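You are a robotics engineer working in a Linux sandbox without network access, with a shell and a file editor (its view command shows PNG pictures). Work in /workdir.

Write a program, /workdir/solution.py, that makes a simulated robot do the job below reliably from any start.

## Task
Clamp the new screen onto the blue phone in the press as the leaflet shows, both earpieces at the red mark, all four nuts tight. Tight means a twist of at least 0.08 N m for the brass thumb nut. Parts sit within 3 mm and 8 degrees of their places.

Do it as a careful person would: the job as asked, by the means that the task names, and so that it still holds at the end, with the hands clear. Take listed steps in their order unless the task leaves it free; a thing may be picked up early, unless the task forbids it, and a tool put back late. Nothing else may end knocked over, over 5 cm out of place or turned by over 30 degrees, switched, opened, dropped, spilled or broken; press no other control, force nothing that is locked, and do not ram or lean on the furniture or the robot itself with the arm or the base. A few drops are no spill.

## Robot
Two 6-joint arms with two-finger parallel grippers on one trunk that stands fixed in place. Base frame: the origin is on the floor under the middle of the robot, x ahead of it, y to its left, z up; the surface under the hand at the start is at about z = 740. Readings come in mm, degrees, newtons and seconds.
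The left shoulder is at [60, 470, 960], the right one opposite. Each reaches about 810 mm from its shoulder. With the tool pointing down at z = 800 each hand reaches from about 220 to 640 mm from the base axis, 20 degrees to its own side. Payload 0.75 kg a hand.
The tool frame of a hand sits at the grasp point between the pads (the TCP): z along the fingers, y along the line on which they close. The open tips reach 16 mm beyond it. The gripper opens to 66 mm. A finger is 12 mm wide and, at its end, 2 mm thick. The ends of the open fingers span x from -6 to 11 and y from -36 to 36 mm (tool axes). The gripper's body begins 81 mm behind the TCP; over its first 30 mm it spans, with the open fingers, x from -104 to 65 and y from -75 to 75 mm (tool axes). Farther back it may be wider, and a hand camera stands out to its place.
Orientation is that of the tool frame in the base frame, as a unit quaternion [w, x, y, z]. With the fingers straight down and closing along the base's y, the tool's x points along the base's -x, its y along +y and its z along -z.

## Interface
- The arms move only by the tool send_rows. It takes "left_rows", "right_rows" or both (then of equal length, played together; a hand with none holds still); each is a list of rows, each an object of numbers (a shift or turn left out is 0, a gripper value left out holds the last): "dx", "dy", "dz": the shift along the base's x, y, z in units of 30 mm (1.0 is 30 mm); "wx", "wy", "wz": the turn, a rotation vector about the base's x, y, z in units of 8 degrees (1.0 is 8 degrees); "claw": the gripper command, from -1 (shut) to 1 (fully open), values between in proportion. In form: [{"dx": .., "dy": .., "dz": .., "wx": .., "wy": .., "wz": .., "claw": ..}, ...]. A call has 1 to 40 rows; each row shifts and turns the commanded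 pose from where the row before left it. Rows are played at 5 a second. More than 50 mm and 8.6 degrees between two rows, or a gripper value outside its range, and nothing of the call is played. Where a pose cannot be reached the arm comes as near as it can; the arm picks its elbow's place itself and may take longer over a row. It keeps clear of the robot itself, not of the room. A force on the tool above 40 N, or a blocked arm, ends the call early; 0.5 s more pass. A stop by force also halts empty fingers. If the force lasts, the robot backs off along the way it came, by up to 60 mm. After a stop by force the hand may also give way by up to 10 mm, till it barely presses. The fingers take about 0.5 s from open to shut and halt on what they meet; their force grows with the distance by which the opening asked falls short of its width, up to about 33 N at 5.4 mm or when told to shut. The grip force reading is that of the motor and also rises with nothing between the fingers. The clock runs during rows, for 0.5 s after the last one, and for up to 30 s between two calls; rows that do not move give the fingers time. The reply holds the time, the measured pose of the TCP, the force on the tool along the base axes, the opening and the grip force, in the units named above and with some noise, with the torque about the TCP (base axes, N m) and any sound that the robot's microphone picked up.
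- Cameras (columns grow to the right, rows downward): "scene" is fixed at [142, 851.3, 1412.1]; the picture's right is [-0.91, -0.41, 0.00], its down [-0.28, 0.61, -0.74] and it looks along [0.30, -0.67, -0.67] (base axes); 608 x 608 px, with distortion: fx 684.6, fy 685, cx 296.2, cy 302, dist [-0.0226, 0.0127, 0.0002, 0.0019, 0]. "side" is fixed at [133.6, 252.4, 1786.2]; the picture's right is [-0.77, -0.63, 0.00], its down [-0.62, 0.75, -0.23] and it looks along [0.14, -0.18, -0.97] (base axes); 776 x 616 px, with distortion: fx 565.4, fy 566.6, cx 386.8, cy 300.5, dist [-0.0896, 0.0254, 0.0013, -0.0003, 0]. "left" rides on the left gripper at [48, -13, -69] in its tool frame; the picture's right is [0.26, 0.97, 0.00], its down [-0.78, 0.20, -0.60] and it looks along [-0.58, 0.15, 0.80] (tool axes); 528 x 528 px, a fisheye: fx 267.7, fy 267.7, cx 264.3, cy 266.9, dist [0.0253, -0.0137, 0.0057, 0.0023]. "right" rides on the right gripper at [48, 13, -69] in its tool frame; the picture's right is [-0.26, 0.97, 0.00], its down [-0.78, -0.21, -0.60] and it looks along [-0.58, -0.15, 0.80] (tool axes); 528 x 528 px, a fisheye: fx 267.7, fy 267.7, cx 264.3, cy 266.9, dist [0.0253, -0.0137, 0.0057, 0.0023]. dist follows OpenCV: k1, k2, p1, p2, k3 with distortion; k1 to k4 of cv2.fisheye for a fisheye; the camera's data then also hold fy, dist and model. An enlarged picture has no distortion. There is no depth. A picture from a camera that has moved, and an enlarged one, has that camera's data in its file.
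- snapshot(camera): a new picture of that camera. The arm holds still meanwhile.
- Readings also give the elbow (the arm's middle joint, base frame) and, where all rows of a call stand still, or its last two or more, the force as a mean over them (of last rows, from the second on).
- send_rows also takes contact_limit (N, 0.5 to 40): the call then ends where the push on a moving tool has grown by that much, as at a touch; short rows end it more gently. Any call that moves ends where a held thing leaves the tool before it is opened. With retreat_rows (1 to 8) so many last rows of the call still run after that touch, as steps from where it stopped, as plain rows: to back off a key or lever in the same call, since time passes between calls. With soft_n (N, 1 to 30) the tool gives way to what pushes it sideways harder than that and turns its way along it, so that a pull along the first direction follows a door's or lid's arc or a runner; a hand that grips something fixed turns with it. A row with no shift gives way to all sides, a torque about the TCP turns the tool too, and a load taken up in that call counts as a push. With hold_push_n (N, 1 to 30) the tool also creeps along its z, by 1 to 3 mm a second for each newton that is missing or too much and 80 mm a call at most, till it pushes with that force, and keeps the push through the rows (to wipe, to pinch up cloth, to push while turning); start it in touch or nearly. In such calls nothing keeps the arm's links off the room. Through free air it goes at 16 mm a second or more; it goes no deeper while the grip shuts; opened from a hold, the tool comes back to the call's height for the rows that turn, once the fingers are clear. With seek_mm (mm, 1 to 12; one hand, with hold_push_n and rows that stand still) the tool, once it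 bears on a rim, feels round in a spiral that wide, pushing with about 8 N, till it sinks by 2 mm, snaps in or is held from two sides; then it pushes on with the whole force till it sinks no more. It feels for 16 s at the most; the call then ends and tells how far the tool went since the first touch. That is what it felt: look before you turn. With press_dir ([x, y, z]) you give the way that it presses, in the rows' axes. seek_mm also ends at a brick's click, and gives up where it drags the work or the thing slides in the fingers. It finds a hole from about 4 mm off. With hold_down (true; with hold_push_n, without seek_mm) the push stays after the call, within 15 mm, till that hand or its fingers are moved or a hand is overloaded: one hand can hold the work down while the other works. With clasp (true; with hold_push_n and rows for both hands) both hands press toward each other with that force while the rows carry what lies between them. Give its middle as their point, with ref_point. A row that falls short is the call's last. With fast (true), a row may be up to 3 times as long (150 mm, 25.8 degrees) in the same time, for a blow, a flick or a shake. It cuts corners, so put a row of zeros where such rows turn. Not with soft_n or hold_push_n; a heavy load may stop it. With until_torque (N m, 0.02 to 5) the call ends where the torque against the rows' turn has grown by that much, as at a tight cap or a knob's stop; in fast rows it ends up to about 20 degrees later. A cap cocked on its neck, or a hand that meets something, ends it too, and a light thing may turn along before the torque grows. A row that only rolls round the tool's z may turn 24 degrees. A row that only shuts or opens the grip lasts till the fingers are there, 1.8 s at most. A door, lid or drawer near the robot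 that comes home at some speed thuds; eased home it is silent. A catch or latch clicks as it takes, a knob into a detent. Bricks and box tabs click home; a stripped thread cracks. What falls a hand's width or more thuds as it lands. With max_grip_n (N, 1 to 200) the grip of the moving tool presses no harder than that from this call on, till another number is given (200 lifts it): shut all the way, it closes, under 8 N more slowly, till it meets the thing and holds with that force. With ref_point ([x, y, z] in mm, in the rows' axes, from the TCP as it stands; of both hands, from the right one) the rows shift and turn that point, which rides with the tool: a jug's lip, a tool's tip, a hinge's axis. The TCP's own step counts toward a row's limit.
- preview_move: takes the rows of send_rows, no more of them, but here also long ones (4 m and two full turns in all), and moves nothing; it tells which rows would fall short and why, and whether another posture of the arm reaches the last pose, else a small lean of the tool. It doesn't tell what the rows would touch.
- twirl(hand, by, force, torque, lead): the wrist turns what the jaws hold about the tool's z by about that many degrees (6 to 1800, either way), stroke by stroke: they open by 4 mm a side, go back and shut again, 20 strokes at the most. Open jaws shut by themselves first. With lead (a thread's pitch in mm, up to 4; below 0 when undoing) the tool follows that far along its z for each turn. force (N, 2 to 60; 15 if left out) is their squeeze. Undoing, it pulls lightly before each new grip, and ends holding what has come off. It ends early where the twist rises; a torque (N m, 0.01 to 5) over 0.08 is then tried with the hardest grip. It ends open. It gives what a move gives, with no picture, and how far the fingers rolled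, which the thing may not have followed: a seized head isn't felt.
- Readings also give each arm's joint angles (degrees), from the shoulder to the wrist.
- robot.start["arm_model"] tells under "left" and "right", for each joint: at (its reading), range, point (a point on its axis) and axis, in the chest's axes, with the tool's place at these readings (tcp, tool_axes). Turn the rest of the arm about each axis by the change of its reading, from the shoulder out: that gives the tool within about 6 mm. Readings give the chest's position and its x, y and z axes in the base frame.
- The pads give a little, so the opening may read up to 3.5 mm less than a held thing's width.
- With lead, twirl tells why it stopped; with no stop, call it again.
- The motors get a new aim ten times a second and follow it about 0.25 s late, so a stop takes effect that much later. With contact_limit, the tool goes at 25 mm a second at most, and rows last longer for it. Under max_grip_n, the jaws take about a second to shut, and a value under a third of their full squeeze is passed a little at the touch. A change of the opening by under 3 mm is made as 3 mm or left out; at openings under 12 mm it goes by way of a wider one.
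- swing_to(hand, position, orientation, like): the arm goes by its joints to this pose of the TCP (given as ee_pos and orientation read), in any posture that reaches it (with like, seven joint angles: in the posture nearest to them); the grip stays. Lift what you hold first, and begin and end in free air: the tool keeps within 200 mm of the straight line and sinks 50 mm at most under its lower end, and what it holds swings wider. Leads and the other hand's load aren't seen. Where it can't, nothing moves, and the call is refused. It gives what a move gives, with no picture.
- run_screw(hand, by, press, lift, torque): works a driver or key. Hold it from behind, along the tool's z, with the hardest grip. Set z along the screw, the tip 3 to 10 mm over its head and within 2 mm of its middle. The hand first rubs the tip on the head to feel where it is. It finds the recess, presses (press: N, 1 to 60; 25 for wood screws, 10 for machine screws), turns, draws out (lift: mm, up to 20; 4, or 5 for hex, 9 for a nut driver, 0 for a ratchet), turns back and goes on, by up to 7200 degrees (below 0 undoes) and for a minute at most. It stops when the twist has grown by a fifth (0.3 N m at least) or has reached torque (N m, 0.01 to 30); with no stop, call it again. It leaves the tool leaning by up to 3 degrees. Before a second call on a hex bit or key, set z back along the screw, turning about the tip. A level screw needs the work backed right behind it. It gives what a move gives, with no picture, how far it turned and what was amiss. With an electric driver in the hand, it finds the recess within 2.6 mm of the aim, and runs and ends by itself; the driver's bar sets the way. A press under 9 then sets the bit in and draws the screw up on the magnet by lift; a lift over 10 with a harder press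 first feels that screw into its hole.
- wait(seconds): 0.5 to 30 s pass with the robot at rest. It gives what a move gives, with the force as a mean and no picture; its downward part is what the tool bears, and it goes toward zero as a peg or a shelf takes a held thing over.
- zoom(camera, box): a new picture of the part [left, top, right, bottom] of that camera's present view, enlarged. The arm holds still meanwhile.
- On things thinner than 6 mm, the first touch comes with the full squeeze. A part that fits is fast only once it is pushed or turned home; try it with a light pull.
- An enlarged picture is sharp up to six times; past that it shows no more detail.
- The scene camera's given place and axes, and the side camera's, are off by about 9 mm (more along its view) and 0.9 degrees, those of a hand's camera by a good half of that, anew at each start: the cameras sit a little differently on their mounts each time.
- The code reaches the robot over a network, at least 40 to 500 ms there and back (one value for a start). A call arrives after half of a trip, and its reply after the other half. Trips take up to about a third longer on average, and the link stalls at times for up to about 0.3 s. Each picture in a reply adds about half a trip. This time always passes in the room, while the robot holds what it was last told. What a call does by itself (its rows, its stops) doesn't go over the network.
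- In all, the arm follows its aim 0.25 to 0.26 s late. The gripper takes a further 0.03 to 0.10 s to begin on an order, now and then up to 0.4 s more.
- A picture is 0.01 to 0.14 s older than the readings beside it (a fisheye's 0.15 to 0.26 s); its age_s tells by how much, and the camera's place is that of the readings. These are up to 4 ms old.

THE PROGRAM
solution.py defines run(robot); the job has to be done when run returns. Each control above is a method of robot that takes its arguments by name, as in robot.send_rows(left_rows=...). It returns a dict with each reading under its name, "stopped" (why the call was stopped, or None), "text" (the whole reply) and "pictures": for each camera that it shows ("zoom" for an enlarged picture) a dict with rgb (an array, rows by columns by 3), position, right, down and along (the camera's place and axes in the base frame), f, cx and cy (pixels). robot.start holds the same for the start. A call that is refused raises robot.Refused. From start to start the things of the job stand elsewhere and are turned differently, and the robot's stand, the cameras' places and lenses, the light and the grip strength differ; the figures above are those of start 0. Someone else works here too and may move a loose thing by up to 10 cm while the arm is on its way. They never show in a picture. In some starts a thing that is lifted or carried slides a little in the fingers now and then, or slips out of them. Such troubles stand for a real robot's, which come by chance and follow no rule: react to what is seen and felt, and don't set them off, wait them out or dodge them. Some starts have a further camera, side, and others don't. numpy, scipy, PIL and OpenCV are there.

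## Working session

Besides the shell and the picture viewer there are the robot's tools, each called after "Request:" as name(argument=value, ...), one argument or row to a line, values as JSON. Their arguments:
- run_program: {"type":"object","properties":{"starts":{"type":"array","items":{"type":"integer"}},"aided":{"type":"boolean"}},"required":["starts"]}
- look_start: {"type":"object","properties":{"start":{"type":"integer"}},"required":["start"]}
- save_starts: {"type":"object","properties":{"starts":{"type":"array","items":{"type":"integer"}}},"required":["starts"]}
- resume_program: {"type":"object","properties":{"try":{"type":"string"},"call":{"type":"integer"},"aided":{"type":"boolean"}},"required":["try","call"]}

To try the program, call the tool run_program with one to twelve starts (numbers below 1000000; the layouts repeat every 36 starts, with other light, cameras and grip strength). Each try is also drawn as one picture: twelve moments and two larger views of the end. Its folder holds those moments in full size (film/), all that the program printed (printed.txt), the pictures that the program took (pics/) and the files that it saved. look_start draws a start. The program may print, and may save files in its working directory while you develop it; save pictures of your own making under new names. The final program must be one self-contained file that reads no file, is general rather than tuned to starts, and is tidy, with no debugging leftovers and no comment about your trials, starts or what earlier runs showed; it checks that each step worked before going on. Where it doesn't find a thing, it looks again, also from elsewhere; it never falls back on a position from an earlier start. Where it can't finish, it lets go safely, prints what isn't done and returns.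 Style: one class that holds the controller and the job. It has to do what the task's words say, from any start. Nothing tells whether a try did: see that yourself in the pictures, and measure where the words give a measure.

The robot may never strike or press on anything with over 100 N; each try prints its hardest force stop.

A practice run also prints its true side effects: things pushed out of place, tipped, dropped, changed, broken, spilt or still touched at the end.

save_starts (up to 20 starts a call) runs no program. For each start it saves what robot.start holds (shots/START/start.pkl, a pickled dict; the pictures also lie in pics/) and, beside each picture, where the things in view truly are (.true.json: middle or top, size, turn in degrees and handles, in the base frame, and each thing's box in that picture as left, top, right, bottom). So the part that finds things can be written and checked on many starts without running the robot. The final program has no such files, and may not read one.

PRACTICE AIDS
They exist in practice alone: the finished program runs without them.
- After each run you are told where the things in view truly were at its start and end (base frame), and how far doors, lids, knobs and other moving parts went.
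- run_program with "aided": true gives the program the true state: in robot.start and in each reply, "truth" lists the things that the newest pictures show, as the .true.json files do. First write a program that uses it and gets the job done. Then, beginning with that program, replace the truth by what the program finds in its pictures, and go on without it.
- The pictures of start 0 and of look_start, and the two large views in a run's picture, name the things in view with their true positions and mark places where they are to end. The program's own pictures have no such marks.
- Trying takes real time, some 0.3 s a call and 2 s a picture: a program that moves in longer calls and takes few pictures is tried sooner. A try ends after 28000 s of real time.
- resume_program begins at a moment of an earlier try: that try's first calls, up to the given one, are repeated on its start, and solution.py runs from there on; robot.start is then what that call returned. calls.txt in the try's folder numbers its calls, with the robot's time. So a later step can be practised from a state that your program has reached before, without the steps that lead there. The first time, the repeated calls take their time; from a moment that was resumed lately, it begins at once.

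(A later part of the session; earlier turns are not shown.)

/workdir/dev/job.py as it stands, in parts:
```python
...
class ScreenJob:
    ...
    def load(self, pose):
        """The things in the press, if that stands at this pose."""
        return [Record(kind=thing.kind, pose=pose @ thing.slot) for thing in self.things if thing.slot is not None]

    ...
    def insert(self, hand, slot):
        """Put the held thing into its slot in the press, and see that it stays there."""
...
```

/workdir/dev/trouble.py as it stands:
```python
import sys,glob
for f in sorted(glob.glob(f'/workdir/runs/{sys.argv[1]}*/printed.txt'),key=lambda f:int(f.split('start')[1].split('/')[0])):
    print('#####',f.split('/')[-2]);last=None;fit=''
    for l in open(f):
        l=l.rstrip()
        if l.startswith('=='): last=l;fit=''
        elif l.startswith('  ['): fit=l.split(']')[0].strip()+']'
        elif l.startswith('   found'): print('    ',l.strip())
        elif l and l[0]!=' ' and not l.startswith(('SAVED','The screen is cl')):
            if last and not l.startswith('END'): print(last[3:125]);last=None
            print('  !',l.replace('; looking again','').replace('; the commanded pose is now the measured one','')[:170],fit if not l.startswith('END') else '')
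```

```bash
cd /workdir; cat dev/aid.py | cut -c1-220; cat dev/fits.py dev/pics.py
```

```text
"""Development helpers: truth seeds, state pickles."""
import pickle,time,os
from job import *
import job,resource
resource.setrlimit(resource.RLIMIT_DATA,(2200<<20,2200<<20))
np.set_printoptions(precision=2,suppress=True,linewidth=220)
KINDS={'screen press':PRESS,'orange corner stop':STOP,'green rubber pad':GREEN_PAD,'open blue phone':PHONE,'white screen bezel':BEZEL,'new phone screen':SCREEN,'yellow rubber pad':YELLOW_PAD,'pressure plate':PLATE,'red c
def true_things(tr):
    tr=tr['things'] if isinstance(tr,dict) else tr;out=[]
    for t in tr:
        k=KINDS.get(t['name'])
        if k is None: continue
        x,y,_=t['centre'];z=t['foot_top_z'][0]
        if k is PRESS: P=level(x,y,752,t['yaw']+90)
        elif k is STOP: P=level(x,y,z,t['yaw']+180)@shift(-7,-7)
        elif k in (BAR,NUT): P=level(x,y,z,t['yaw'])
        else: P=level(x,y,752.5 if abs(z-752.5)<1 else z,t['yaw']+90)
        out.append(Record(kind=k,pose=P,slot=None))
    return out
ALL=[PRESS,STOP,BAR,NUT]+FLATS
class P(pickle.Pickler):
    def persistent_id(s,o):
        for i,k in enumerate(ALL):
            if o is k: return i
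class U(pickle.Unpickler):
    def persistent_load(s,i): return ALL[i]
    def find_class(s,m,n): return Record if n in('SimpleNamespace','Record') else super().find_class(m,n)
def save(j,name):
    d={k:v for k,v in j.__dict__.items() if k not in('robot',) and not callable(v)}
    P(open(name+'.pkl','wb')).dump(d);print('SAVED',name,'t',j.now['time_s'],'call',j.calls)
def load(j,path):
    d=U(open(path,'rb')).load()
    if 'time_s' in j.now: assert abs(j.now['time_s']-d['now']['time_s'])<1.0,('wrong call',j.now['time_s'],d['now']['time_s'])
    j.__dict__.update(d)
    for h in j.hands:
        if not hasattr(h,'friction'): h.friction=FRICTION.copy();h.slack=np.zeros(6)
    for t in j.things:
        if not hasattr(t,'slot'): t.slot=inv(j.press.pose)@t.pose if t.seated else None
def xyz(P): return np.r_[P[:3,3],twist(P)[3:]]
def drawfit(pic,shape,pose,others=(),k=1.5):
    im=cv2.resize(np.ascontiguousarray(pic['rgb'][:,:,::-1]),None,fx=k,fy=k,interpolation=cv2.INTER_CUBIC)
    rim=outline(shape,pose,others)
    if len(rim.points)<2: return im
    miss,rows,scale,strength,seen=find_edges(pic,rim,pose,0.6)
    for p,m,s,sc in zip(project(pic,carry(pose,rim.points)),miss,strength,scale):
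        q=(p+0.5)*k-0.5
        if 0<=q[0]<im.shape[1] and 0<=q[1]<im.shape[0]:
            cv2.circle(im,(int(q[0]*16),int(q[1]*16)),18,(0,255,0) if s>0.3 and abs(m)<max(0.9,0.5*sc) else (255,0,255),-1,cv2.LINE_AA,4)
    return im
import inspect
class Dev(ScreenJob):
    n=0;goal=None;verbose=True
    def __init__(self,robot):
        self.calls=0;me=self
        class Proxy:
            start=robot.start;Refused=robot.Refused
            def __getattr__(s,name):
                def f(**k):
                    me.calls+=1;return getattr(robot,name)(**k)
                return f
        super().__init__(Proxy())
    def keep(self,tag):
        self.state_no=getattr(self,'state_no',0)+1;save(self,f'c{self.calls}')
    def make(self,m):
        self.keep('');super().make(m)
    def tighten(self,hand,nut,grip):
        self.keep('');print(f"== t{self.now['time_s']:.0f} tighten",hand.side,xyz(nut.slot)[:3]);super().tighten(hand,nut,grip)
    def tug(self,pull):
        self.keep('');super().tug(pull)
    def log_step(self,hand,step,felt,slip): self.steps_log.append(f'{felt*100:.0f}/{slip:.1f}')
    def wrench(self,hand,nut,f):
        self.steps_log=[]
        try: r=super().wrench(hand,nut,f)
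        finally: print('   steps',' '.join(self.steps_log))
        print(f"   wrench {r} friction {f:.2f} wound {self.wound(hand):.0f}",self.opening(hand));return r
    def spin(self,hand,nut):
        super().spin(hand,nut);print(f"   spin {nut.slot[2,3]:.1f} wound {self.wound(hand):.0f} seen z {nut.pose[2,3]-PRESS_TOP:.1f}",self.opening(hand))
    def find_parts(self,last_seen=None):
        super().find_parts(last_seen)
        if last_seen is not None: print('   found',self.things[-1].kind.name,xyz(self.things[-1].pose).round(1),round(self.things[-1].merit,2))
    def resume(self,path,call=None):
        load(self,path)
        if call: self.calls=call
        steps=ScreenJob.steps(self)
        self.steps=lambda: ([('shift',lambda:self.shift_press([self.press],self.awkwardness))] if all(t.slot is None for t in self.things) else [])+steps[1:]
    def measure(self,hand,pics,shape,guess,spread,others=(),**o):
        seen=super().measure(hand,pics,shape,guess,spread,others,**o)
        tag=inspect.stack(0)[1].function
        if tag in('scan','<listcomp>','sight_press','knurl'): return seen
        if tag=='<genexpr>':
            if spread[0]>5 : return seen
            tag='aim_at'
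        camera=self.camera(hand);name=([k.name for k in ALL if k.shape is shape]+['?'])[0]
        others=[([solid(layers(*finger(self.opening(hand),s))) for s in(-1,1)],inv(hand.mount))]+[(t.kind.shape,inv(camera)@t.pose) for t in others]
        Dev.n+=1;os.makedirs('fits',exist_ok=True)
        im=drawfit(pics[0],shape,seen.pose,others)
        cv2.putText(im,f'{Dev.n} {tag} {name} {seen.share:.2f} t{self.now["time_s"]:.0f}',(5,22),0,0.7,(0,255,255),2)
        cv2.imwrite(f'fits/{Dev.n:03d}.jpg',im,[cv2.IMWRITE_JPEG_QUALITY,85])
        print(f'  [{Dev.n}] t{self.now["time_s"]:.0f} {tag} {name[:6]} {seen.share:.2f}/{seen.hits:.0f}',twist(inv(guess)@seen.place).round(1))
        return seen
    def snap(self,hand,tag,points=None):
        Dev.n+=1;os.makedirs('fits',exist_ok=True)
        pic=self.look(hand) if points is None else self.close_up(hand,points)
        im=cv2.resize(np.ascontiguousarray(pic['rgb'][:,:,::-1]),None,fx=1.5,fy=1.5,interpolation=cv2.INTER_CUBIC)
        cv2.putText(im,f'{Dev.n} {tag}',(5,22),0,0.7,(0,255,255),2);cv2.imwrite(f'fits/{Dev.n:03d}.jpg',im)
    def aim_at(self,hand,slot):
        Dev.goal=super().aim_at(hand,slot);return Dev.goal
    def let_go(self,hand):
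        Dev.goal=None;super().let_go(hand)
    def carry_out(self,m):
        g=m.thing.kind.grips[m.way[1]]
        print(f"== t{self.now['time_s']:.0f}",m.thing.kind.name,'LR'[m.way[0]],'x%.0f'%g.point[0],g.style,'cost %.0f'%m.cost,'from',xyz(m.thing.pose)[[0,1,2,5]].round(),*(('slot',xyz(m.slot)[[0,1,2,5]].round()) if m.slot
        super().carry_out(m)
    def shut_jaws(self,hand,f):
        super().shut_jaws(hand,f);print('   shut',self.opening(hand),self.now[hand.side+'_finger_force'])
    def pull(self,hand,path):
        print(f"== t{self.now['time_s']:.0f} pull",hand.side,xyz(path[0])[[0,1,5]],'->',xyz(path[-1])[[0,1,5]]);t=self.tool(hand)
        super().pull(hand,path);print('   pulled',gap(t,self.tool(hand)).round(1),self.opening(hand),f"t{self.now['time_s']:.0f}")
    def sight_press(self,hand,error=3.0):
        r=super().sight_press(hand,error)
        if self.things: print('   sight',r,xyz(self.press.pose)[[0,1,5]])
        return r
def traced(name):
    def f(self,hand,*a,**k):
        r=getattr(ScreenJob,name)(self,hand,*a,**k)
        if Dev.goal is not None and hand.held and Dev.verbose: print(f'     {name:7s}',twist(inv(Dev.goal)@self.held_at(hand)).round(1),np.round(self.now[hand.side+'_force']))
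        return r
    return f
for name in('steer','settle','lower','wiggle'): setattr(Dev,name,traced(name))
def logged_drive(self,hand,waypoints,speed,*a,**k):
    before=self.joints(hand)-hand.offsets;prev=(waypoints[-2]-hand.offsets if len(waypoints)>1 else before);old=hand.aim.copy()
    r=ScreenJob.drive(self,hand,waypoints,speed,*a,**k)
    st=[f.function for f in inspect.stack(0)[1:5]]
    with open('drives.pkl','ab') as f: pickle.dump(dict(t=self.now['time_s'],side=hand.side,before=before,prev=prev,goal=waypoints[-1]-hand.offsets,old=old,aim=hand.aim.copy(),after=self.joints(hand)-hand.offsets,slack=h
    return r
Dev.drive=logged_drive
import sys,glob,cv2,numpy as np
run=glob.glob(f'/workdir/runs/{sys.argv[1]}*')[0];F=sorted(glob.glob(run+'/fits/*.jpg'))
if len(sys.argv)>2:
    N=[]
    for a in sys.argv[2].split(','):
        N+=list(range(int(a.split('-')[0]),int(a.split('-')[-1])+1))
    F=[f'{run}/fits/{n:03d}.jpg' for n in N]
ims=[cv2.imread(f) for f in F];ims=[i for i in ims if i is not None];n=len(ims);cols=min(n,2) if n<=4 else 3 if n<=6 else 4 if n<=12 else 5;size=min(792,1700//cols)
ims=[cv2.resize(i,(size,size),interpolation=cv2.INTER_AREA) for i in ims]
while len(ims)%cols: ims.append(np.zeros_like(ims[0]))
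cv2.imwrite('/tmp/a.png',np.vstack([np.hstack(ims[i:i+cols]) for i in range(0,len(ims),cols)]))
import sys,glob,cv2,numpy as np
run=f'/workdir/runs/{sys.argv[1]}';t0,t1=map(float,sys.argv[2:4]);step=int(sys.argv[4]) if len(sys.argv)>4 else 1
F=[];P=iter(sorted((f for f in glob.glob(run+'/pics/*.png') if '/000_' not in f),key=lambda f:int(f.split('/')[-1].split('_')[0])))
for l in open(run+'/calls.txt'):
    w=l.split()
    if len(w)>3 and w[3] in('zoom','snapshot'):
        f=next(P)
        if t0<=float(w[1])<=t1: F.append((f,w[1]))
F=F[::-1][::step][::-1];n=len(F);cols=min(n,3) if n<=6 else 4 if n<=12 else 6;size=min(528,1500//cols)
ims=[cv2.putText(cv2.resize(cv2.imread(f),(size,size),interpolation=cv2.INTER_AREA),t,(5,20),0,0.6,(0,255,255),2) for f,t in F]
while len(ims)%cols: ims.append(np.zeros_like(ims[0]))
cv2.imwrite('/tmp/a.png',np.vstack([np.hstack(ims[i:i+cols]) for i in range(0,len(ims),cols)]))
```

```bash
cd /workdir; python3 dev/fits.py 051_start39 102-111,132-135
```

```text
(no output)
```

View /tmp/a.png

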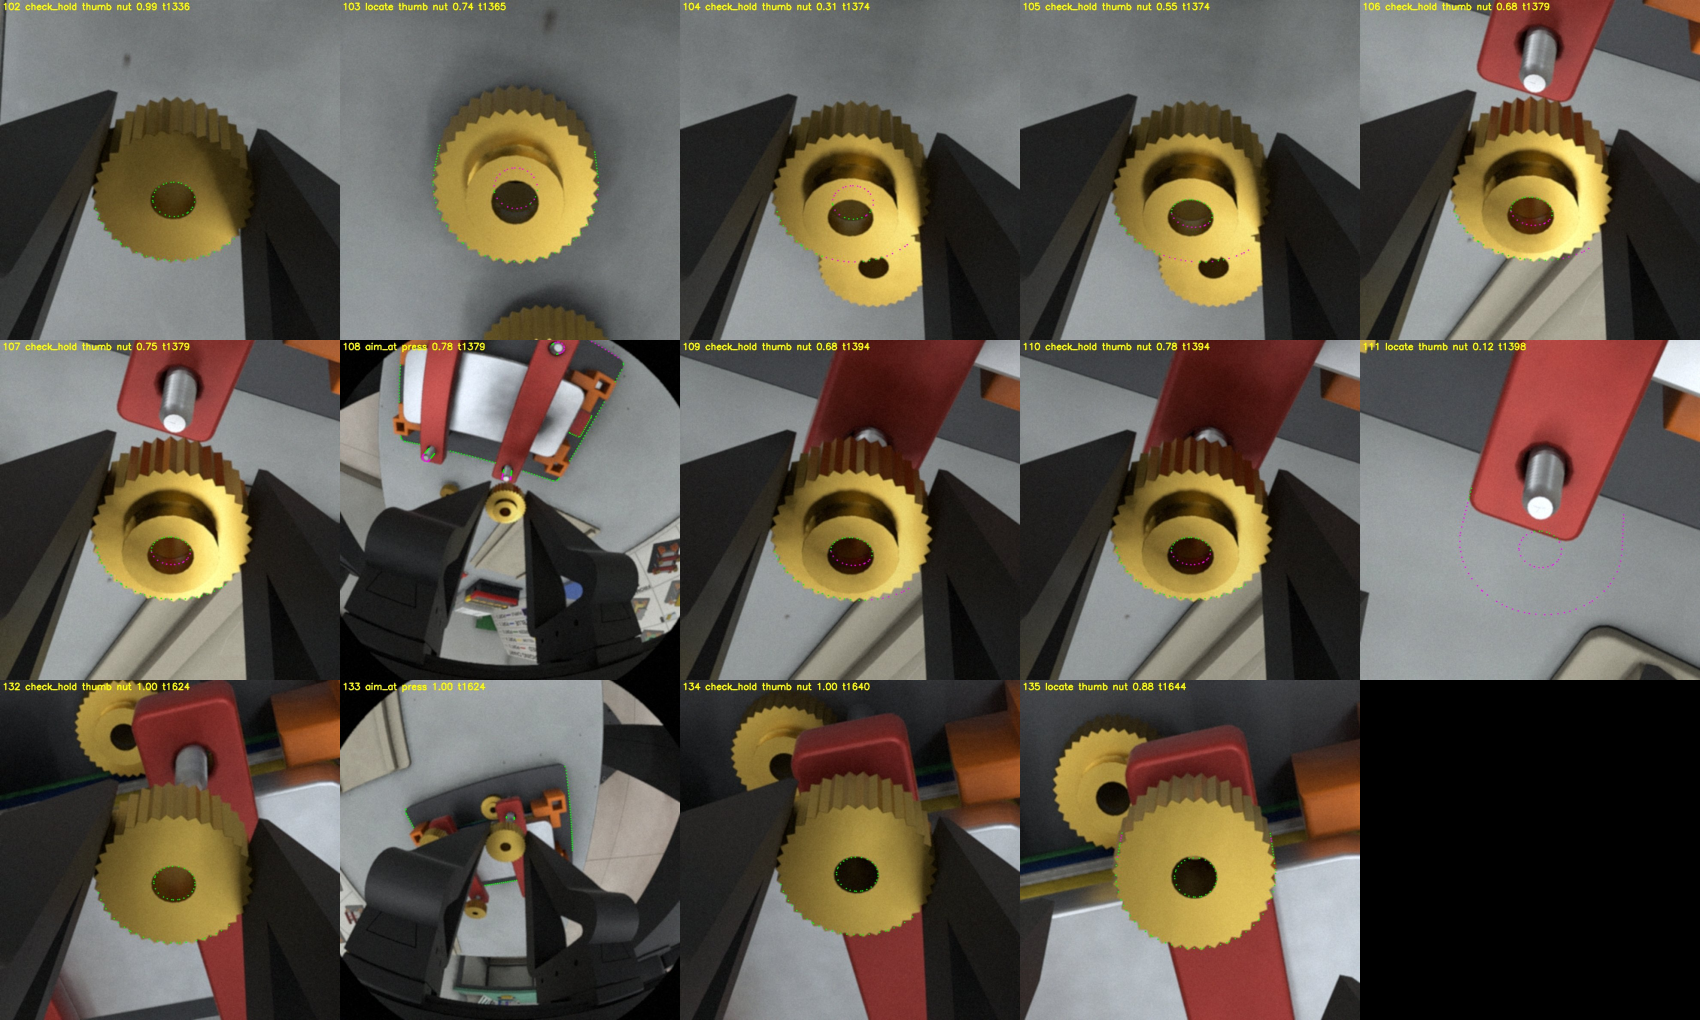

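```bash
cd /workdir; grep -v '^$' runs/051_start14/printed.txt | awk '/t182/{f=1} f' | cut -c1-150 | head -44; python3 dev/fits.py 051_start14 5,8,9,16
```

```text
== t182 thumb nut R x0 (3, 270, 0, 0) cost 41 from [482. -99. 740.   1.] to [ 480. -150.    0.]
  [3] t192 locate thumb  0.98/89 [-0.1  1.5  1.2  0.   0.   0.9]
   shut 22.7 25.5
  [4] t207 check_hold thumb  1.00/55 [0.9 1.1 0.4 0.1 0.  1.2]
SAVED c116 t 216.2 call 116
  [5] t229 locate press 0.42/161 [ 1.1  0.7  0.2 -1.1  0.1 -0.1]
the press is not where it was; looking again
   sight True [530.51  50.44   8.  ]
SAVED c129 t 237.0 call 129
== t237 screen R x-0 (-6.5, 180, 35, 0) cost 155 from [ 622. -105.  752.   -9.] to [ 465. -315.  120.]
  [6] t254 locate screen 0.99/356 [ 0.4  0.4 -0.5 -0.3 -0.1 -0.1]
   shut 57.4 12.2
  [7] t265 check_hold screen 0.97/325 [-0.2  0.5  0.2 -0.2 -0.2 -0.1]
SAVED c151 t 281.8 call 151
  [8] t294 locate press 0.44/156 [ 0.7  0.8  0.  -0.9  0.1 -0. ]
the press is not where it was; looking again
   sight True [530.58  50.37   7.99]
SAVED c164 t 302.1 call 164
  [9] t309 locate press 0.44/168 [ 0.2  1.  -0.5 -1.   0.2 -0.1]
the press is not where it was; looking again
   sight True [530.72  50.23   7.98]
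SAVED c175 t 317.6 call 175
  [10] t325 locate press 0.44/159 [ 0.4  0.9 -0.  -1.1  0.   0. ]
the press is not where it was; looking again
   sight True [530.81  50.14   7.98]
SAVED c186 t 333.1 call 186
  [11] t340 locate press 0.45/164 [ 0.1  0.9  0.  -1.1  0.   0. ]
the press is not where it was; looking again
   sight True [530.81  50.15   7.97]
SAVED c197 t 349.0 call 197
  [12] t356 locate press 0.43/166 [ 0.   0.4 -0.7 -0.   0.1  0. ]
the press is not where it was; looking again
   sight True [530.89  50.07   7.96]
SAVED c208 t 364.6 call 208
  [13] t378 locate press 0.49/169 [ 0.8  0.5  0.3 -0.1  0.2 -0.2]
the press is not where it was; looking again
   sight True [531.03  50.23   7.98]
SAVED c221 t 386.3 call 221
  [14] t399 locate press 0.45/179 [ 0.9  0.8 -0.2 -0.8  0.  -0. ]
the press is not where it was; looking again
   sight True [531.08  50.18   7.97]
SAVED c234 t 407.6 call 234
  [15] t415 locate press 0.45/165 [-1.1  1.2 -0.1 -1.3 -0.   0. ]
the press is not where it was; looking again
```

View /tmp/a.png

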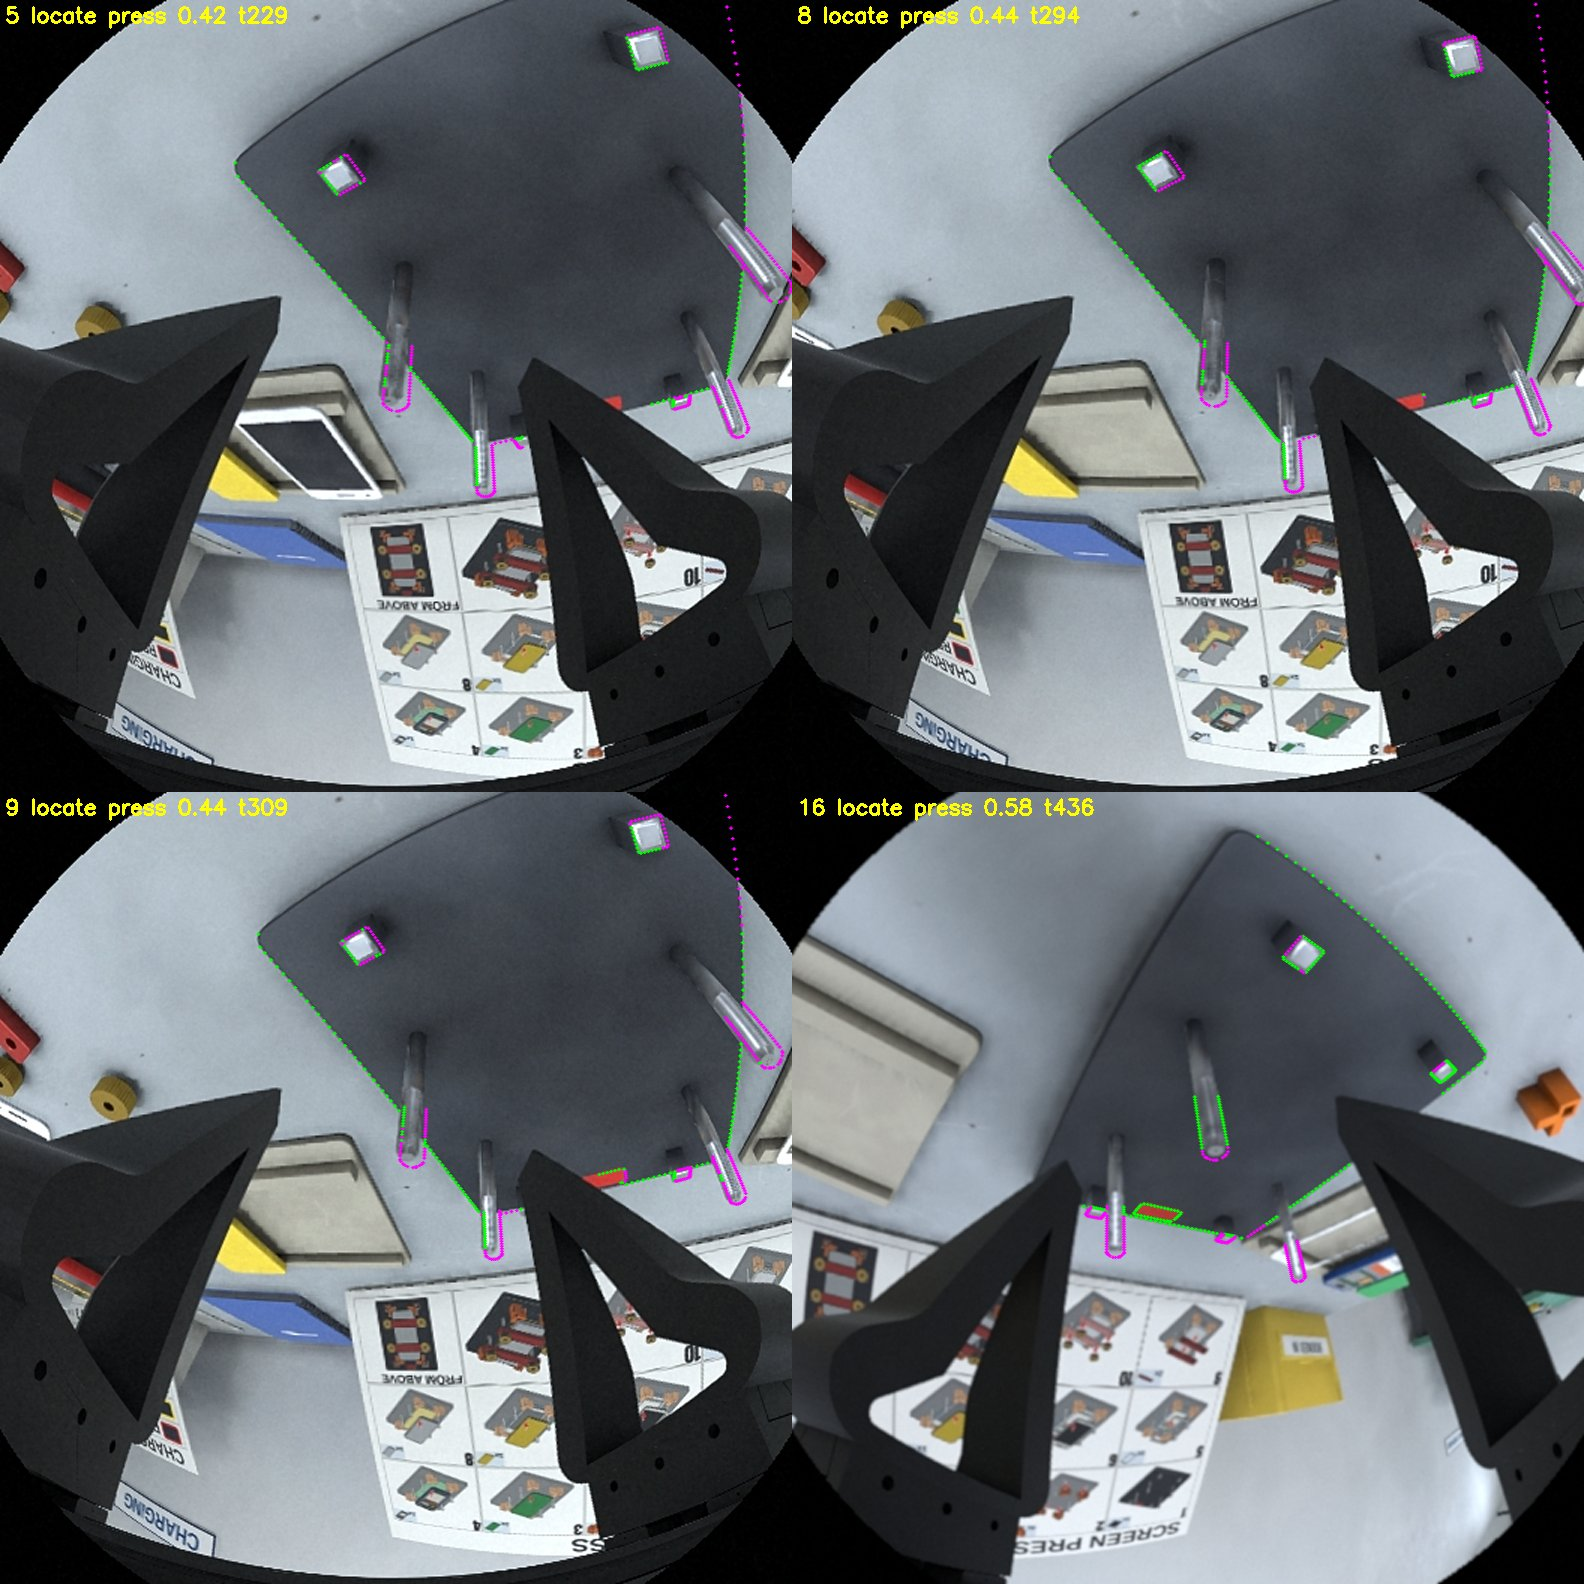

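```bash
cd /workdir; for s in 7 45; do grep -v '^$' runs/051_start$s/printed.txt | tail -14 | cut -c1-170; done; tail -42 runs/051_start45/calls.txt | cut -c1-200 | head -24; grep -n "def logged_drive" -A6 dev/aid.py | tail -3 | cut -c200-500
```

```text
SAVED c1230 t 1981.3 call 1230
  [146] t1993 locate clamp  0.99/40 [-0.4  0.2 -0.2 -0.  -0.   0.3]
   shut 19.6 33.1
== t2004 pull left [382.34  11.95  -7.9 ] -> [447.15  10.73 -10.27]
the left arm was stopped: stopped in row 2 (left hand): the force on the tool passed its limit at 40 N (the readings are from after the stop); the commanded pose is now t
   sight True [422.58  16.58  -8.42]
SAVED c1260 t 2027.5 call 1260
  [147] t2042 locate clamp  1.00/75 [-0.  -0.2 -2.4 -0.1 -0.  -0. ]
   shut 19.6 33.2
== t2052 pull right [422.58  16.58  -8.42] -> [482.88  -6.12  -4.24]
   pulled [ 63.2 -24.3   1.    0.7  -1.2   3. ] 19.4 t2073
   sight True [485.97  -7.26  -6.13]
The screen is clamped onto the phone, and all four nuts are tight.
END t 2089.7 calls 1296 cpu 107 rss 176
SAVED c1291 t 1856.8 call 1291
  [151] t1864 locate clamp  1.00/38 [ 2.1 -0.7 -0.1  0.  -0.  -0.4]
   shut 19.6 33.5
== t1870 pull left [366.54  56.2    9.34] -> [426.9   79.48  12.45]
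   pulled [56.1 29.   1.1  0.5 -1.7  2.7] 19.6 t1886
   sight True [422.95  82.96  12.37]
SAVED c1319 t 1894.2 call 1319
  [152] t1903 locate clamp  0.99/77 [-0.5  0.6 -2.4  0.1  0.1  0.2]
   shut 19.3 32.9
== t1908 pull left [422.95  82.96  12.37] -> [483.3  106.61  14.77]
the left arm was stopped: stopped in row 2 (left hand): the force on the tool passed its limit at 40 N (the readings are from after the stop); the commanded pose is now t
   sight True [460.69  99.24  13.5 ]
The screen is clamped onto the phone, and all four nuts are tight.
END t 1939.2 calls 1348 cpu 109 rss 174
1307 1878.0 s send_rows
1308 1879.1 s send_rows
1309 1880.1 s send_rows
1310 1881.1 s send_rows
1311 1882.3 s send_rows
1312 1883.5 s send_rows
1313 1884.5 s send_rows
1314 1886.3 s send_rows
1315 1887.5 s send_rows
1316 1889.7 s send_rows
1317 1890.5 s swing_to
1318 1894.2 s send_rows
1319 1894.2 s snapshot
1320 1898.1 s send_rows
1321 1898.9 s swing_to
1322 1903.1 s send_rows
1323 1903.2 s snapshot
1324 1904.5 s send_rows
1325 1905.7 s send_rows
1326 1906.7 s send_rows
1327 1908.1 s send_rows
1328 1909.5 s send_rows
1329 1910.5 s send_rows
1330 1911.6 s send_rows
and)-hand.offsets,slack=hand.slack.copy(),friction=hand.friction.copy(),who=st,held=hand.held and hand.held.kind.name,speed=speed),f)
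```

```bash
cd /workdir; grep -v '^$' runs/051_start37/printed.txt | awk '/t965/{f=1} f' | cut -c1-150 | head -22; grep -v '^$' runs/051_start49/printed.txt | awk '/t1430/{f=1} f' | cut -c1-150 | head -14;  grep -v '^$' runs/051_start42/printed.txt | awk '/t1858/{f=1} f' | cut -c1-220 | grep -v locate | head -12; grep -v '^$' runs/051_start49/printed.txt | awk '/t2134/{f=1} f' | cut -c1-220 | grep -v locate| head -12
```

```text
  [61] t965 locate yellow 1.00/154 [-1.1  0.5 -1.1 -0.  -0.2  0.1]
SAVED c434 t 964.8 call 434
== t965 pressure plate R x7 (0.5, 0, -14, 0) cost 48 from [ 551. -263.  752.    9.] slot [  0.   0.  21. 180.]
  [62] t974 locate pressu 0.86/150 [ 0.2  0.9 -0.8 -0.  -0.5  0. ]
   shut 57.4 27.4
  [63] t984 check_hold pressu 0.57/82 [-0.3  0.3 -0.1 -0.1 -0.6 -0.3]
  [64] t984 check_hold pressu 0.57/82 [-0.3  0.3 -0.1 -0.2 -0.6 -0.3]
  [65] t992 check_hold pressu 0.46/67 [ 0.5 -2.1  7.  -0.  -7.  -2.4]
  [66] t992 check_hold pressu 0.46/68 [ 0.5 -2.1  7.1  0.  -7.1 -2.4]
  [67] t992 aim_at press 0.74/111 [-0.5 -0.8  0.1  0.5  0.2 -0.1]
     settle  [ 2.   7.1 15.4 12.3 -0.2 -0. ] [ -4. -12.  -5.]
     steer   [0.2 0.  7.3 5.6 0.  0.2] [-10. -17.   6.]
     settle  [-0.   0.1  6.6  5.2 -0.2  0.1] [0. 2. 9.]
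     lower   [-0.   0.1  6.6  5.2 -0.3  0.3] [ 3.  5. 10.]
     steer   [ 0.9  2.5 16.   0.7 -0.3 -0. ] [ -9. -15.  -2.]
  [68] t1037 check_hold pressu 0.46/70 [-0.4  0.1 -0.3  0.2 -9.2  0.9]
  [69] t1037 check_hold pressu 0.74/106 [-1.1  2.2 -7.1  0.2 -2.1  3.2]
     wiggle  [-2.5  0.5  4.8 -0.1 -1.8  3.6] [10. 19. -4.]
  [70] t1043 check_hold pressu 0.79/113 [-0.1  0.   0.1  0.2  0.1  0.1]
     wiggle  [-1.7  0.5  9.   0.2 -1.9  3.6] [ -5. -12.  -2.]
  [71] t1048 check_hold pressu 0.75/107 [-0.1  0.   0.1  0.3 -0.1  0. ]
  [72] t1048 check_hold pressu 0.75/107 [-0.1  0.   0.1  0.3 -0.1  0. ]
  [111] t1430 locate thumb  0.94/83 [ 0.4 -0.7 -0.3 -0.  -0.   2.8]
SAVED c779 t 1430.5 call 779
== t1430 thumb nut R x-0 (3, 90, 0, 0) cost 10 from [ 445. -287.  740.   -1.] slot [-30. -44.  48.   0.]
  [112] t1437 locate thumb  0.97/85 [-2.1 -0.4  0.6  0.  -0.  -0. ]
   shut 23.0 20.7
  [113] t1449 check_hold thumb  0.94/64 [-1.6  0.  -0.4  0.1  0.1 -1.3]
  [114] t1455 check_hold thumb  0.80/57 [-0.2 -0.4  0.4 -0.  -0.  -0.8]
  [115] t1455 aim_at press 0.75/57 [-0.4  1.7  0.3 -0.   0.2 -0. ]
     settle  [ 0.1  0.5  7.4  0.6  0.1 -0.4] [ 6. 10. -4.]
     lower   [ 0.2  0.8  3.1  0.7  0.1 -0.4] [3. 3. 8.]
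     wiggle  [ 0.1 -0.9  0.7  0.2  0.5 -0.5] [-4. -4.  7.]
     wiggle  [ 0.2 -0.9  0.4 -0.   0.3 -0.4] [-3. -6.  8.]
  [116] t1476 check_hold thumb  0.52/34 [ 0.6 -3.1 -0.6  0.2 -0.   0.1]
  [117] t1476 check_hold thumb  0.68/55 [ 0.5  1.8 -0.3 22.6 -1.9  7.1]
SAVED c1009 t 1858.4 call 1009
== t1858 tighten right [ 30. -44.  48.]
   shut 22.4 32.2
   spin 47.1 wound 160 seen z 48.9 22.4
   shut 22.4 32.4
   spin 46.2 wound 160 seen z 49.0 22.4
   shut 22.4 32.0
   spin 45.3 wound 160 seen z 48.4 22.4
   shut 22.4 32.1
   spin 44.4 wound 160 seen z 47.4 22.4
   shut 22.4 32.4
   spin 43.6 wound 160 seen z 46.7 22.4
== t2134 tighten left [30. 44. 48.]
   shut 22.7 21.0
   spin 47.1 wound 160 seen z 48.8 22.7
   shut 22.7 20.8
   spin 46.2 wound 160 seen z 47.9 22.7
   shut 22.4 20.9
   spin 45.3 wound 160 seen z 47.2 22.1
   shut 23.0 21.2
   spin 44.4 wound 160 seen z 46.4 23.0
   shut 23.0 20.6
   spin 43.6 wound 160 seen z 45.2 22.7
   shut 22.7 20.8
```

```bash
cd /workdir; python3 dev/fits.py 051_start37 63,65,68,69,70,73; cp /tmp/a.png /tmp/b.png; grep -v '^$' runs/051_start42/printed.txt | awk '/t1858/{f=1} f' | cut -c1-260 | sed -n 17,34p; grep -v '^$' runs/051_start49/printed.txt | awk '/t2134/{f=1} f' | cut -c1-260 | sed -n 17,32p; grep -h shut runs/051_start49/printed.txt | awk '{print $3}' | tr '\n' ' '
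```

```text
  [156] t1960 locate thumb  0.94/85 [ 0.4  0.2 -0.7  0.  -0.1  0.1]
   shut 22.4 32.4
   spin 43.6 wound 160 seen z 46.7 22.4
  [157] t1979 locate thumb  0.94/86 [ 0.1 -0.2 -0.9  0.  -0.1 -0.4]
   shut 22.4 32.0
   spin 42.7 wound 160 seen z 45.8 22.4
  [158] t1998 locate thumb  0.90/82 [-0.2 -0.3 -0.8  0.  -0.  -0.6]
   shut 22.0 32.1
   steps 4/10.0 1/7.7 4/9.7 4/9.6 9/8.7 7/9.7 6/0.0 2/9.9 7/9.3 -1/9.2 9/2.0 3/1.2 7/0.5 2/2.0 7/9.0 9/3.7 8/9.9 7/0.4 2/4.3 5/0.6 3/0.7 3/9.1
the right arm was stopped: stopped in row 2 (right hand): the held thing left the tool; the commanded pose is now the measured one; looking again
   sight True [402.65  11.04 -13.91]
  [159] t2056 aim_at press 0.97/139 [0.5 1.4 0.1 0.  0.  1.2]
  [160] t2056 locate thumb  0.72/62 [-0.2  0.1 -0.2 -0.   0.  -1.5]
SAVED c1142 t 2055.9 call 1142
== t2056 tighten right [-30. -44.  48.]
  [161] t2064 locate thumb  0.96/87 [0.  0.5 0.6 0.1 0.1 1.4]
  [162] t2076 locate thumb  0.86/78 [ 2.5  0.2  0.3  0.   0.  -0.3]
   shut 22.4 32.0
   spin 43.6 wound 160 seen z 45.2 22.7
  [165] t2260 locate thumb  0.92/84 [ 0.1  0.1 -0.7 -0.   0.1 -0.8]
   shut 22.7 20.8
   spin 42.7 wound 160 seen z 44.5 22.7
  [166] t2274 locate thumb  0.91/83 [ 0.1  0.1 -1.1  0.   0.1 -0.1]
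   shut 22.7 21.4
   steps 6/9.7 0/7.9 1/0.5 5/1.6 -1/9.7 5/9.5 2/9.8 2/0.4 1/9.9 4/9.5 5/1.9 2/0.2 5/9.7 3/0.7 -3/6.0 -3/8.7 -7/8.6 -1/3.2 10/0.6 13/1.5 21/2.0 19/3.3 8/3.4 8/6.4 8/4.1 1/3.4
   wrench False friction 0.10 wound 109 19.3
the left arm was stopped: stopped in row 2 (left hand): the held thing left the tool; the commanded pose is now the measured one; looking again
   sight True [404.51  -2.92   4.28]
  [167] t2336 aim_at press 0.98/186 [ 0.4 -0.1 -0.4  0.2  0.1 -0. ]
  [168] t2336 locate thumb  0.94/83 [-0.4 -0.9 -0.   0.  -0.   1.8]
SAVED c1396 t 2336.3 call 1396
== t2336 tighten left [-30.  44.  48.]
  [169] t2346 locate thumb  0.94/85 [ 0.  -0.6  0.3 -0.   0.  -0.9]
  [170] t2361 locate thumb  0.99/90 [ 1.2 -1.3  0.4 -0.  -0.  -0.6]
20.5 20.7 21.4 21.0 20.7 20.8 20.5 20.6 20.5 21.0 12.7 21.0 12.9 12.2 11.8 11.5 11.3 21.1 21.2 20.9 21.0 20.7 20.7 21.7 21.0 20.5 20.8 21.1 20.7 21.1 21.3 21.2 21.1 21.2 21.1 20.8 21.4 21.1 20.5 21.3 21.0 21.2 20.5 21.0 20.8 20.9 21.2 20.6 20.8 21.4 20.9 21.0 21.1 21.0 20.8 21.1 21.3 21.3 21.2 21.5 
```

View /tmp/b.png

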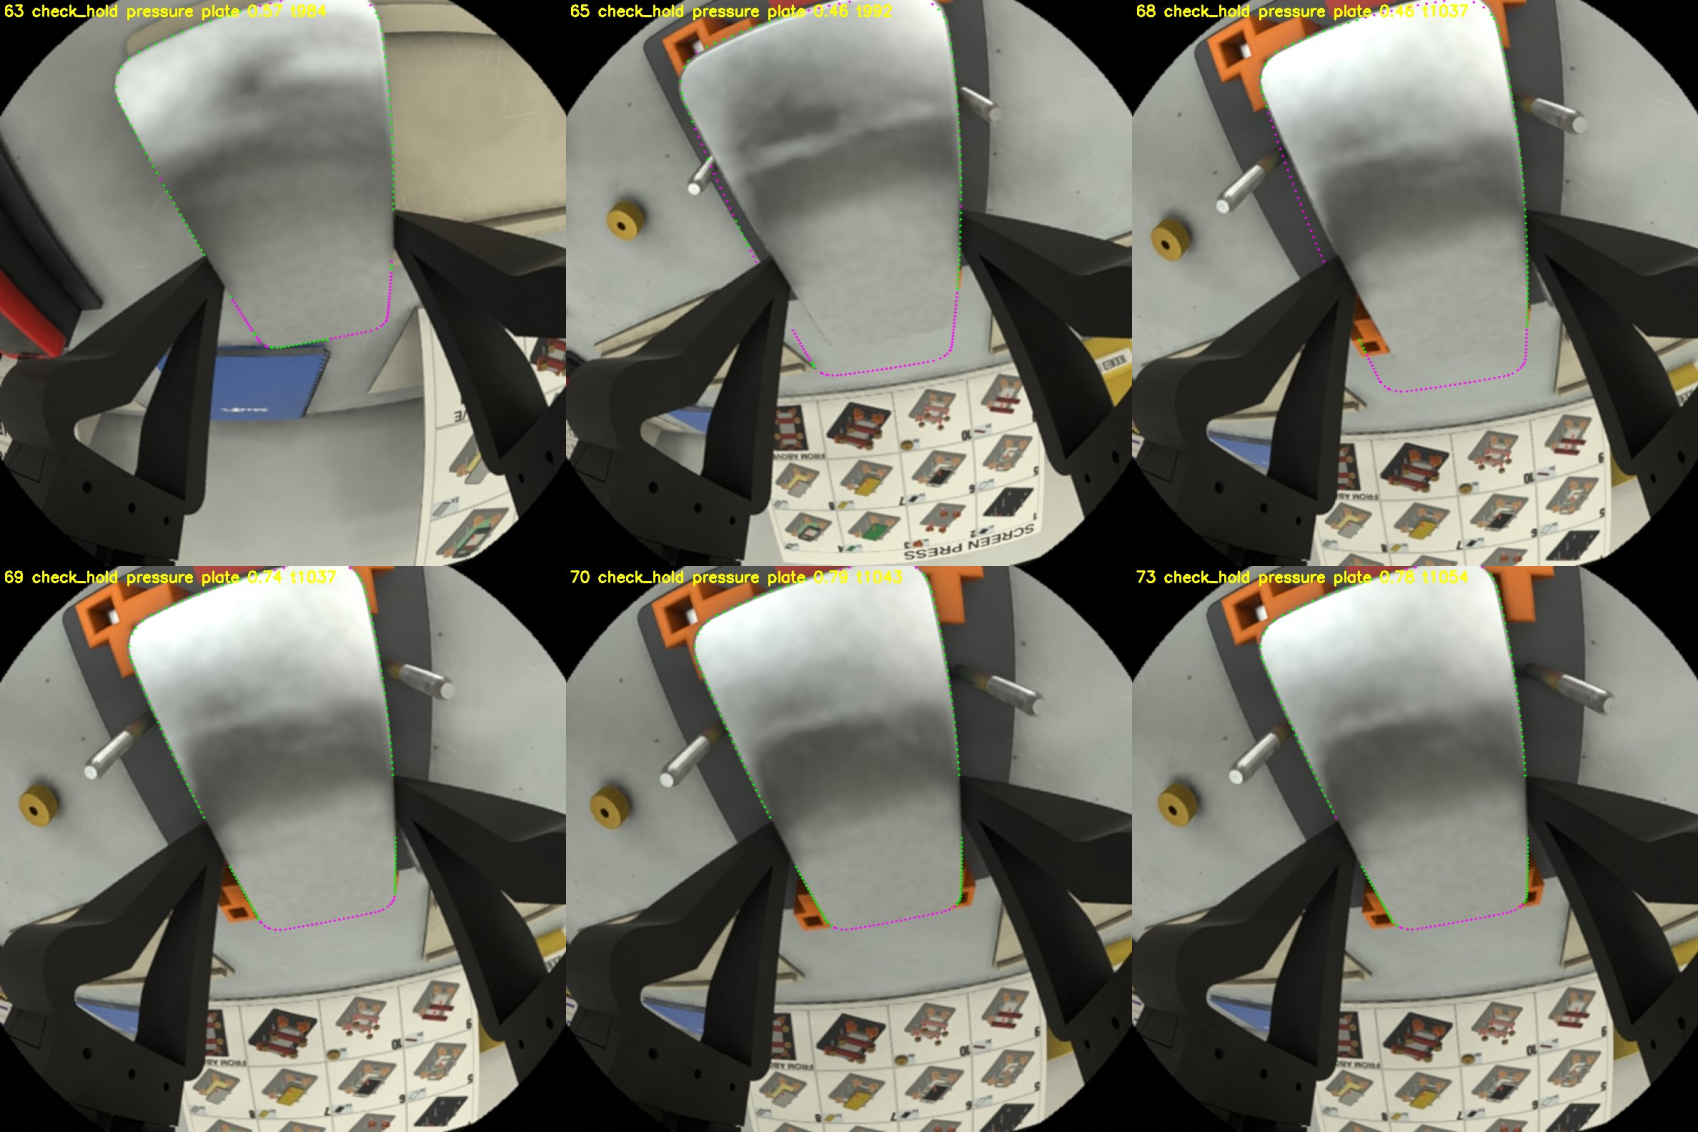

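```bash
cd /workdir; python3 dev/fits.py 051_start52 100,101,103,107,108,111,114,117,149,150,160,170;  python3 dev/trouble.py 051_start52 | tail -5 | cut -c1-200
```

```text
t5080 thumb nut L x0 (3, 270, 0, 0) cost 10 from [270.   0. 740.   0.] slot [-30.  44.  48.   0.]
  ! the thumb nut is not where it was [170]
  ! a thumb nut is not to be found [170]
  ! Stopped because a thumb nut is not to be found. Not done: fitting the thumb nuts, tightening the nuts, putting the press back. [170]
  ! END t 5422.9 calls 3195 cpu 535 rss 176 
```

View /tmp/a.png

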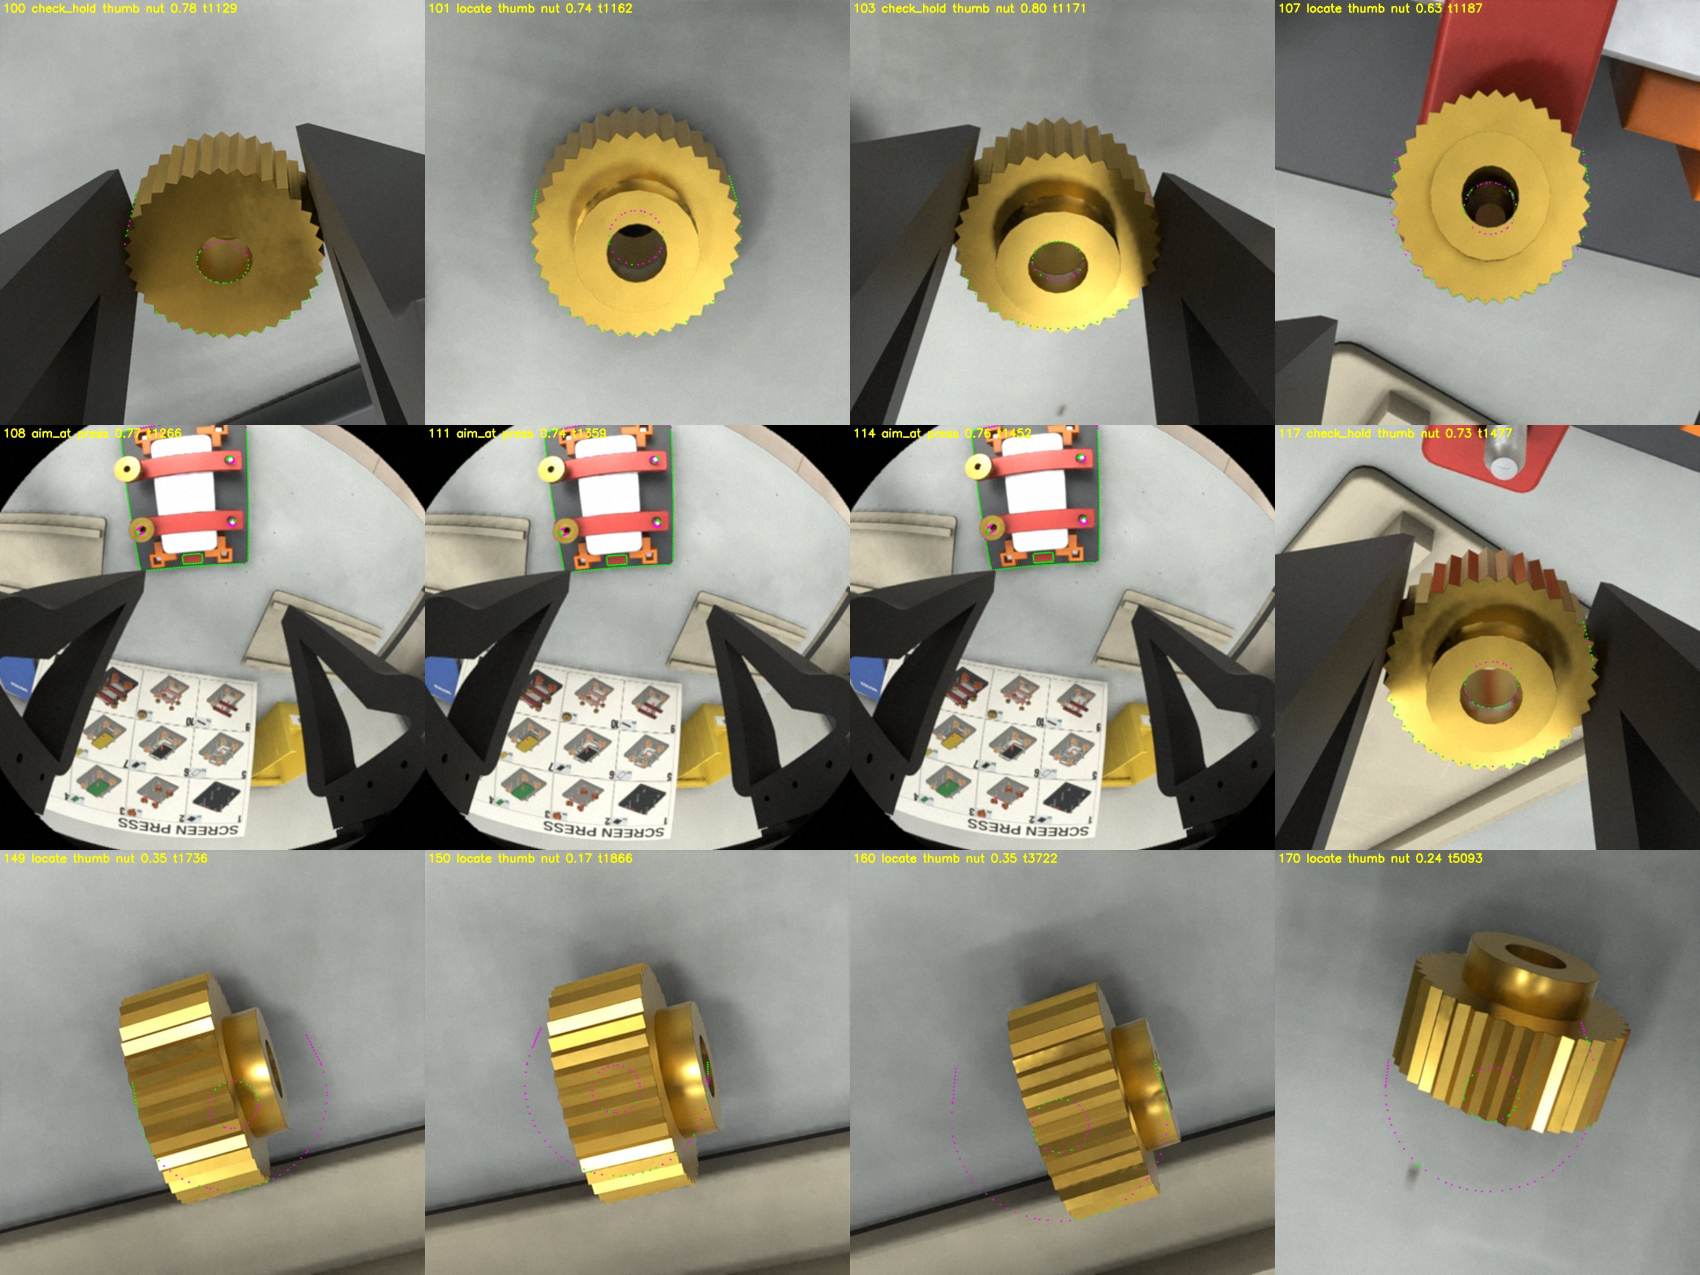

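```bash
cd /workdir; cat > dev/rawpic.py <<'E'
import glob,json,cv2,numpy as np
def rawpics(run):
    run=f'/workdir/runs/{run}'
    P=iter(sorted((f for f in glob.glob(run+'/pics/*.png') if '/000_' not in f),key=lambda f:int(f.split('/')[-1].split('_')[0])))
    out=[]
    for l in open(run+'/calls.txt'):
        w=l.split()
        if len(w)>3 and w[3] in('zoom','snapshot'): out.append((float(w[1]),next(P,None)))
    return out
def rawpic(run,t):
    tt,f=min(rawpics(run),key=lambda p:abs(p[0]-t))
    d=json.load(open(f[:-4]+'.json'));d['rgb']=cv2.imread(f)[:,:,::-1].copy();return d
E
python3 - <<'E'
import sys;sys.path.insert(0,'/workdir/dev')
from rawpic import *
print(len(rawpics('051_start52')), [p for p in rawpics('051_start52') if abs(p[0]-1736)<3])
d=rawpic('051_start52',1736);print({k:v for k,v in d.items() if k!='rgb'},d['rgb'].shape)
E
```

```text
803 [(1736.3, '/workdir/runs/051_start52/pics/1108_zoom.png')]
{'position': [354.1, -44.6, 867.0], 'right': [0.2591, 0.9651, 0.0391], 'down': [0.7509, -0.2268, 0.6203], 'along': [0.6075, -0.1313, -0.7834], 'f': 1412.3, 'cx': 328.7, 'cy': 627.9, 'age_s': 0.204} (528, 528, 3)
```

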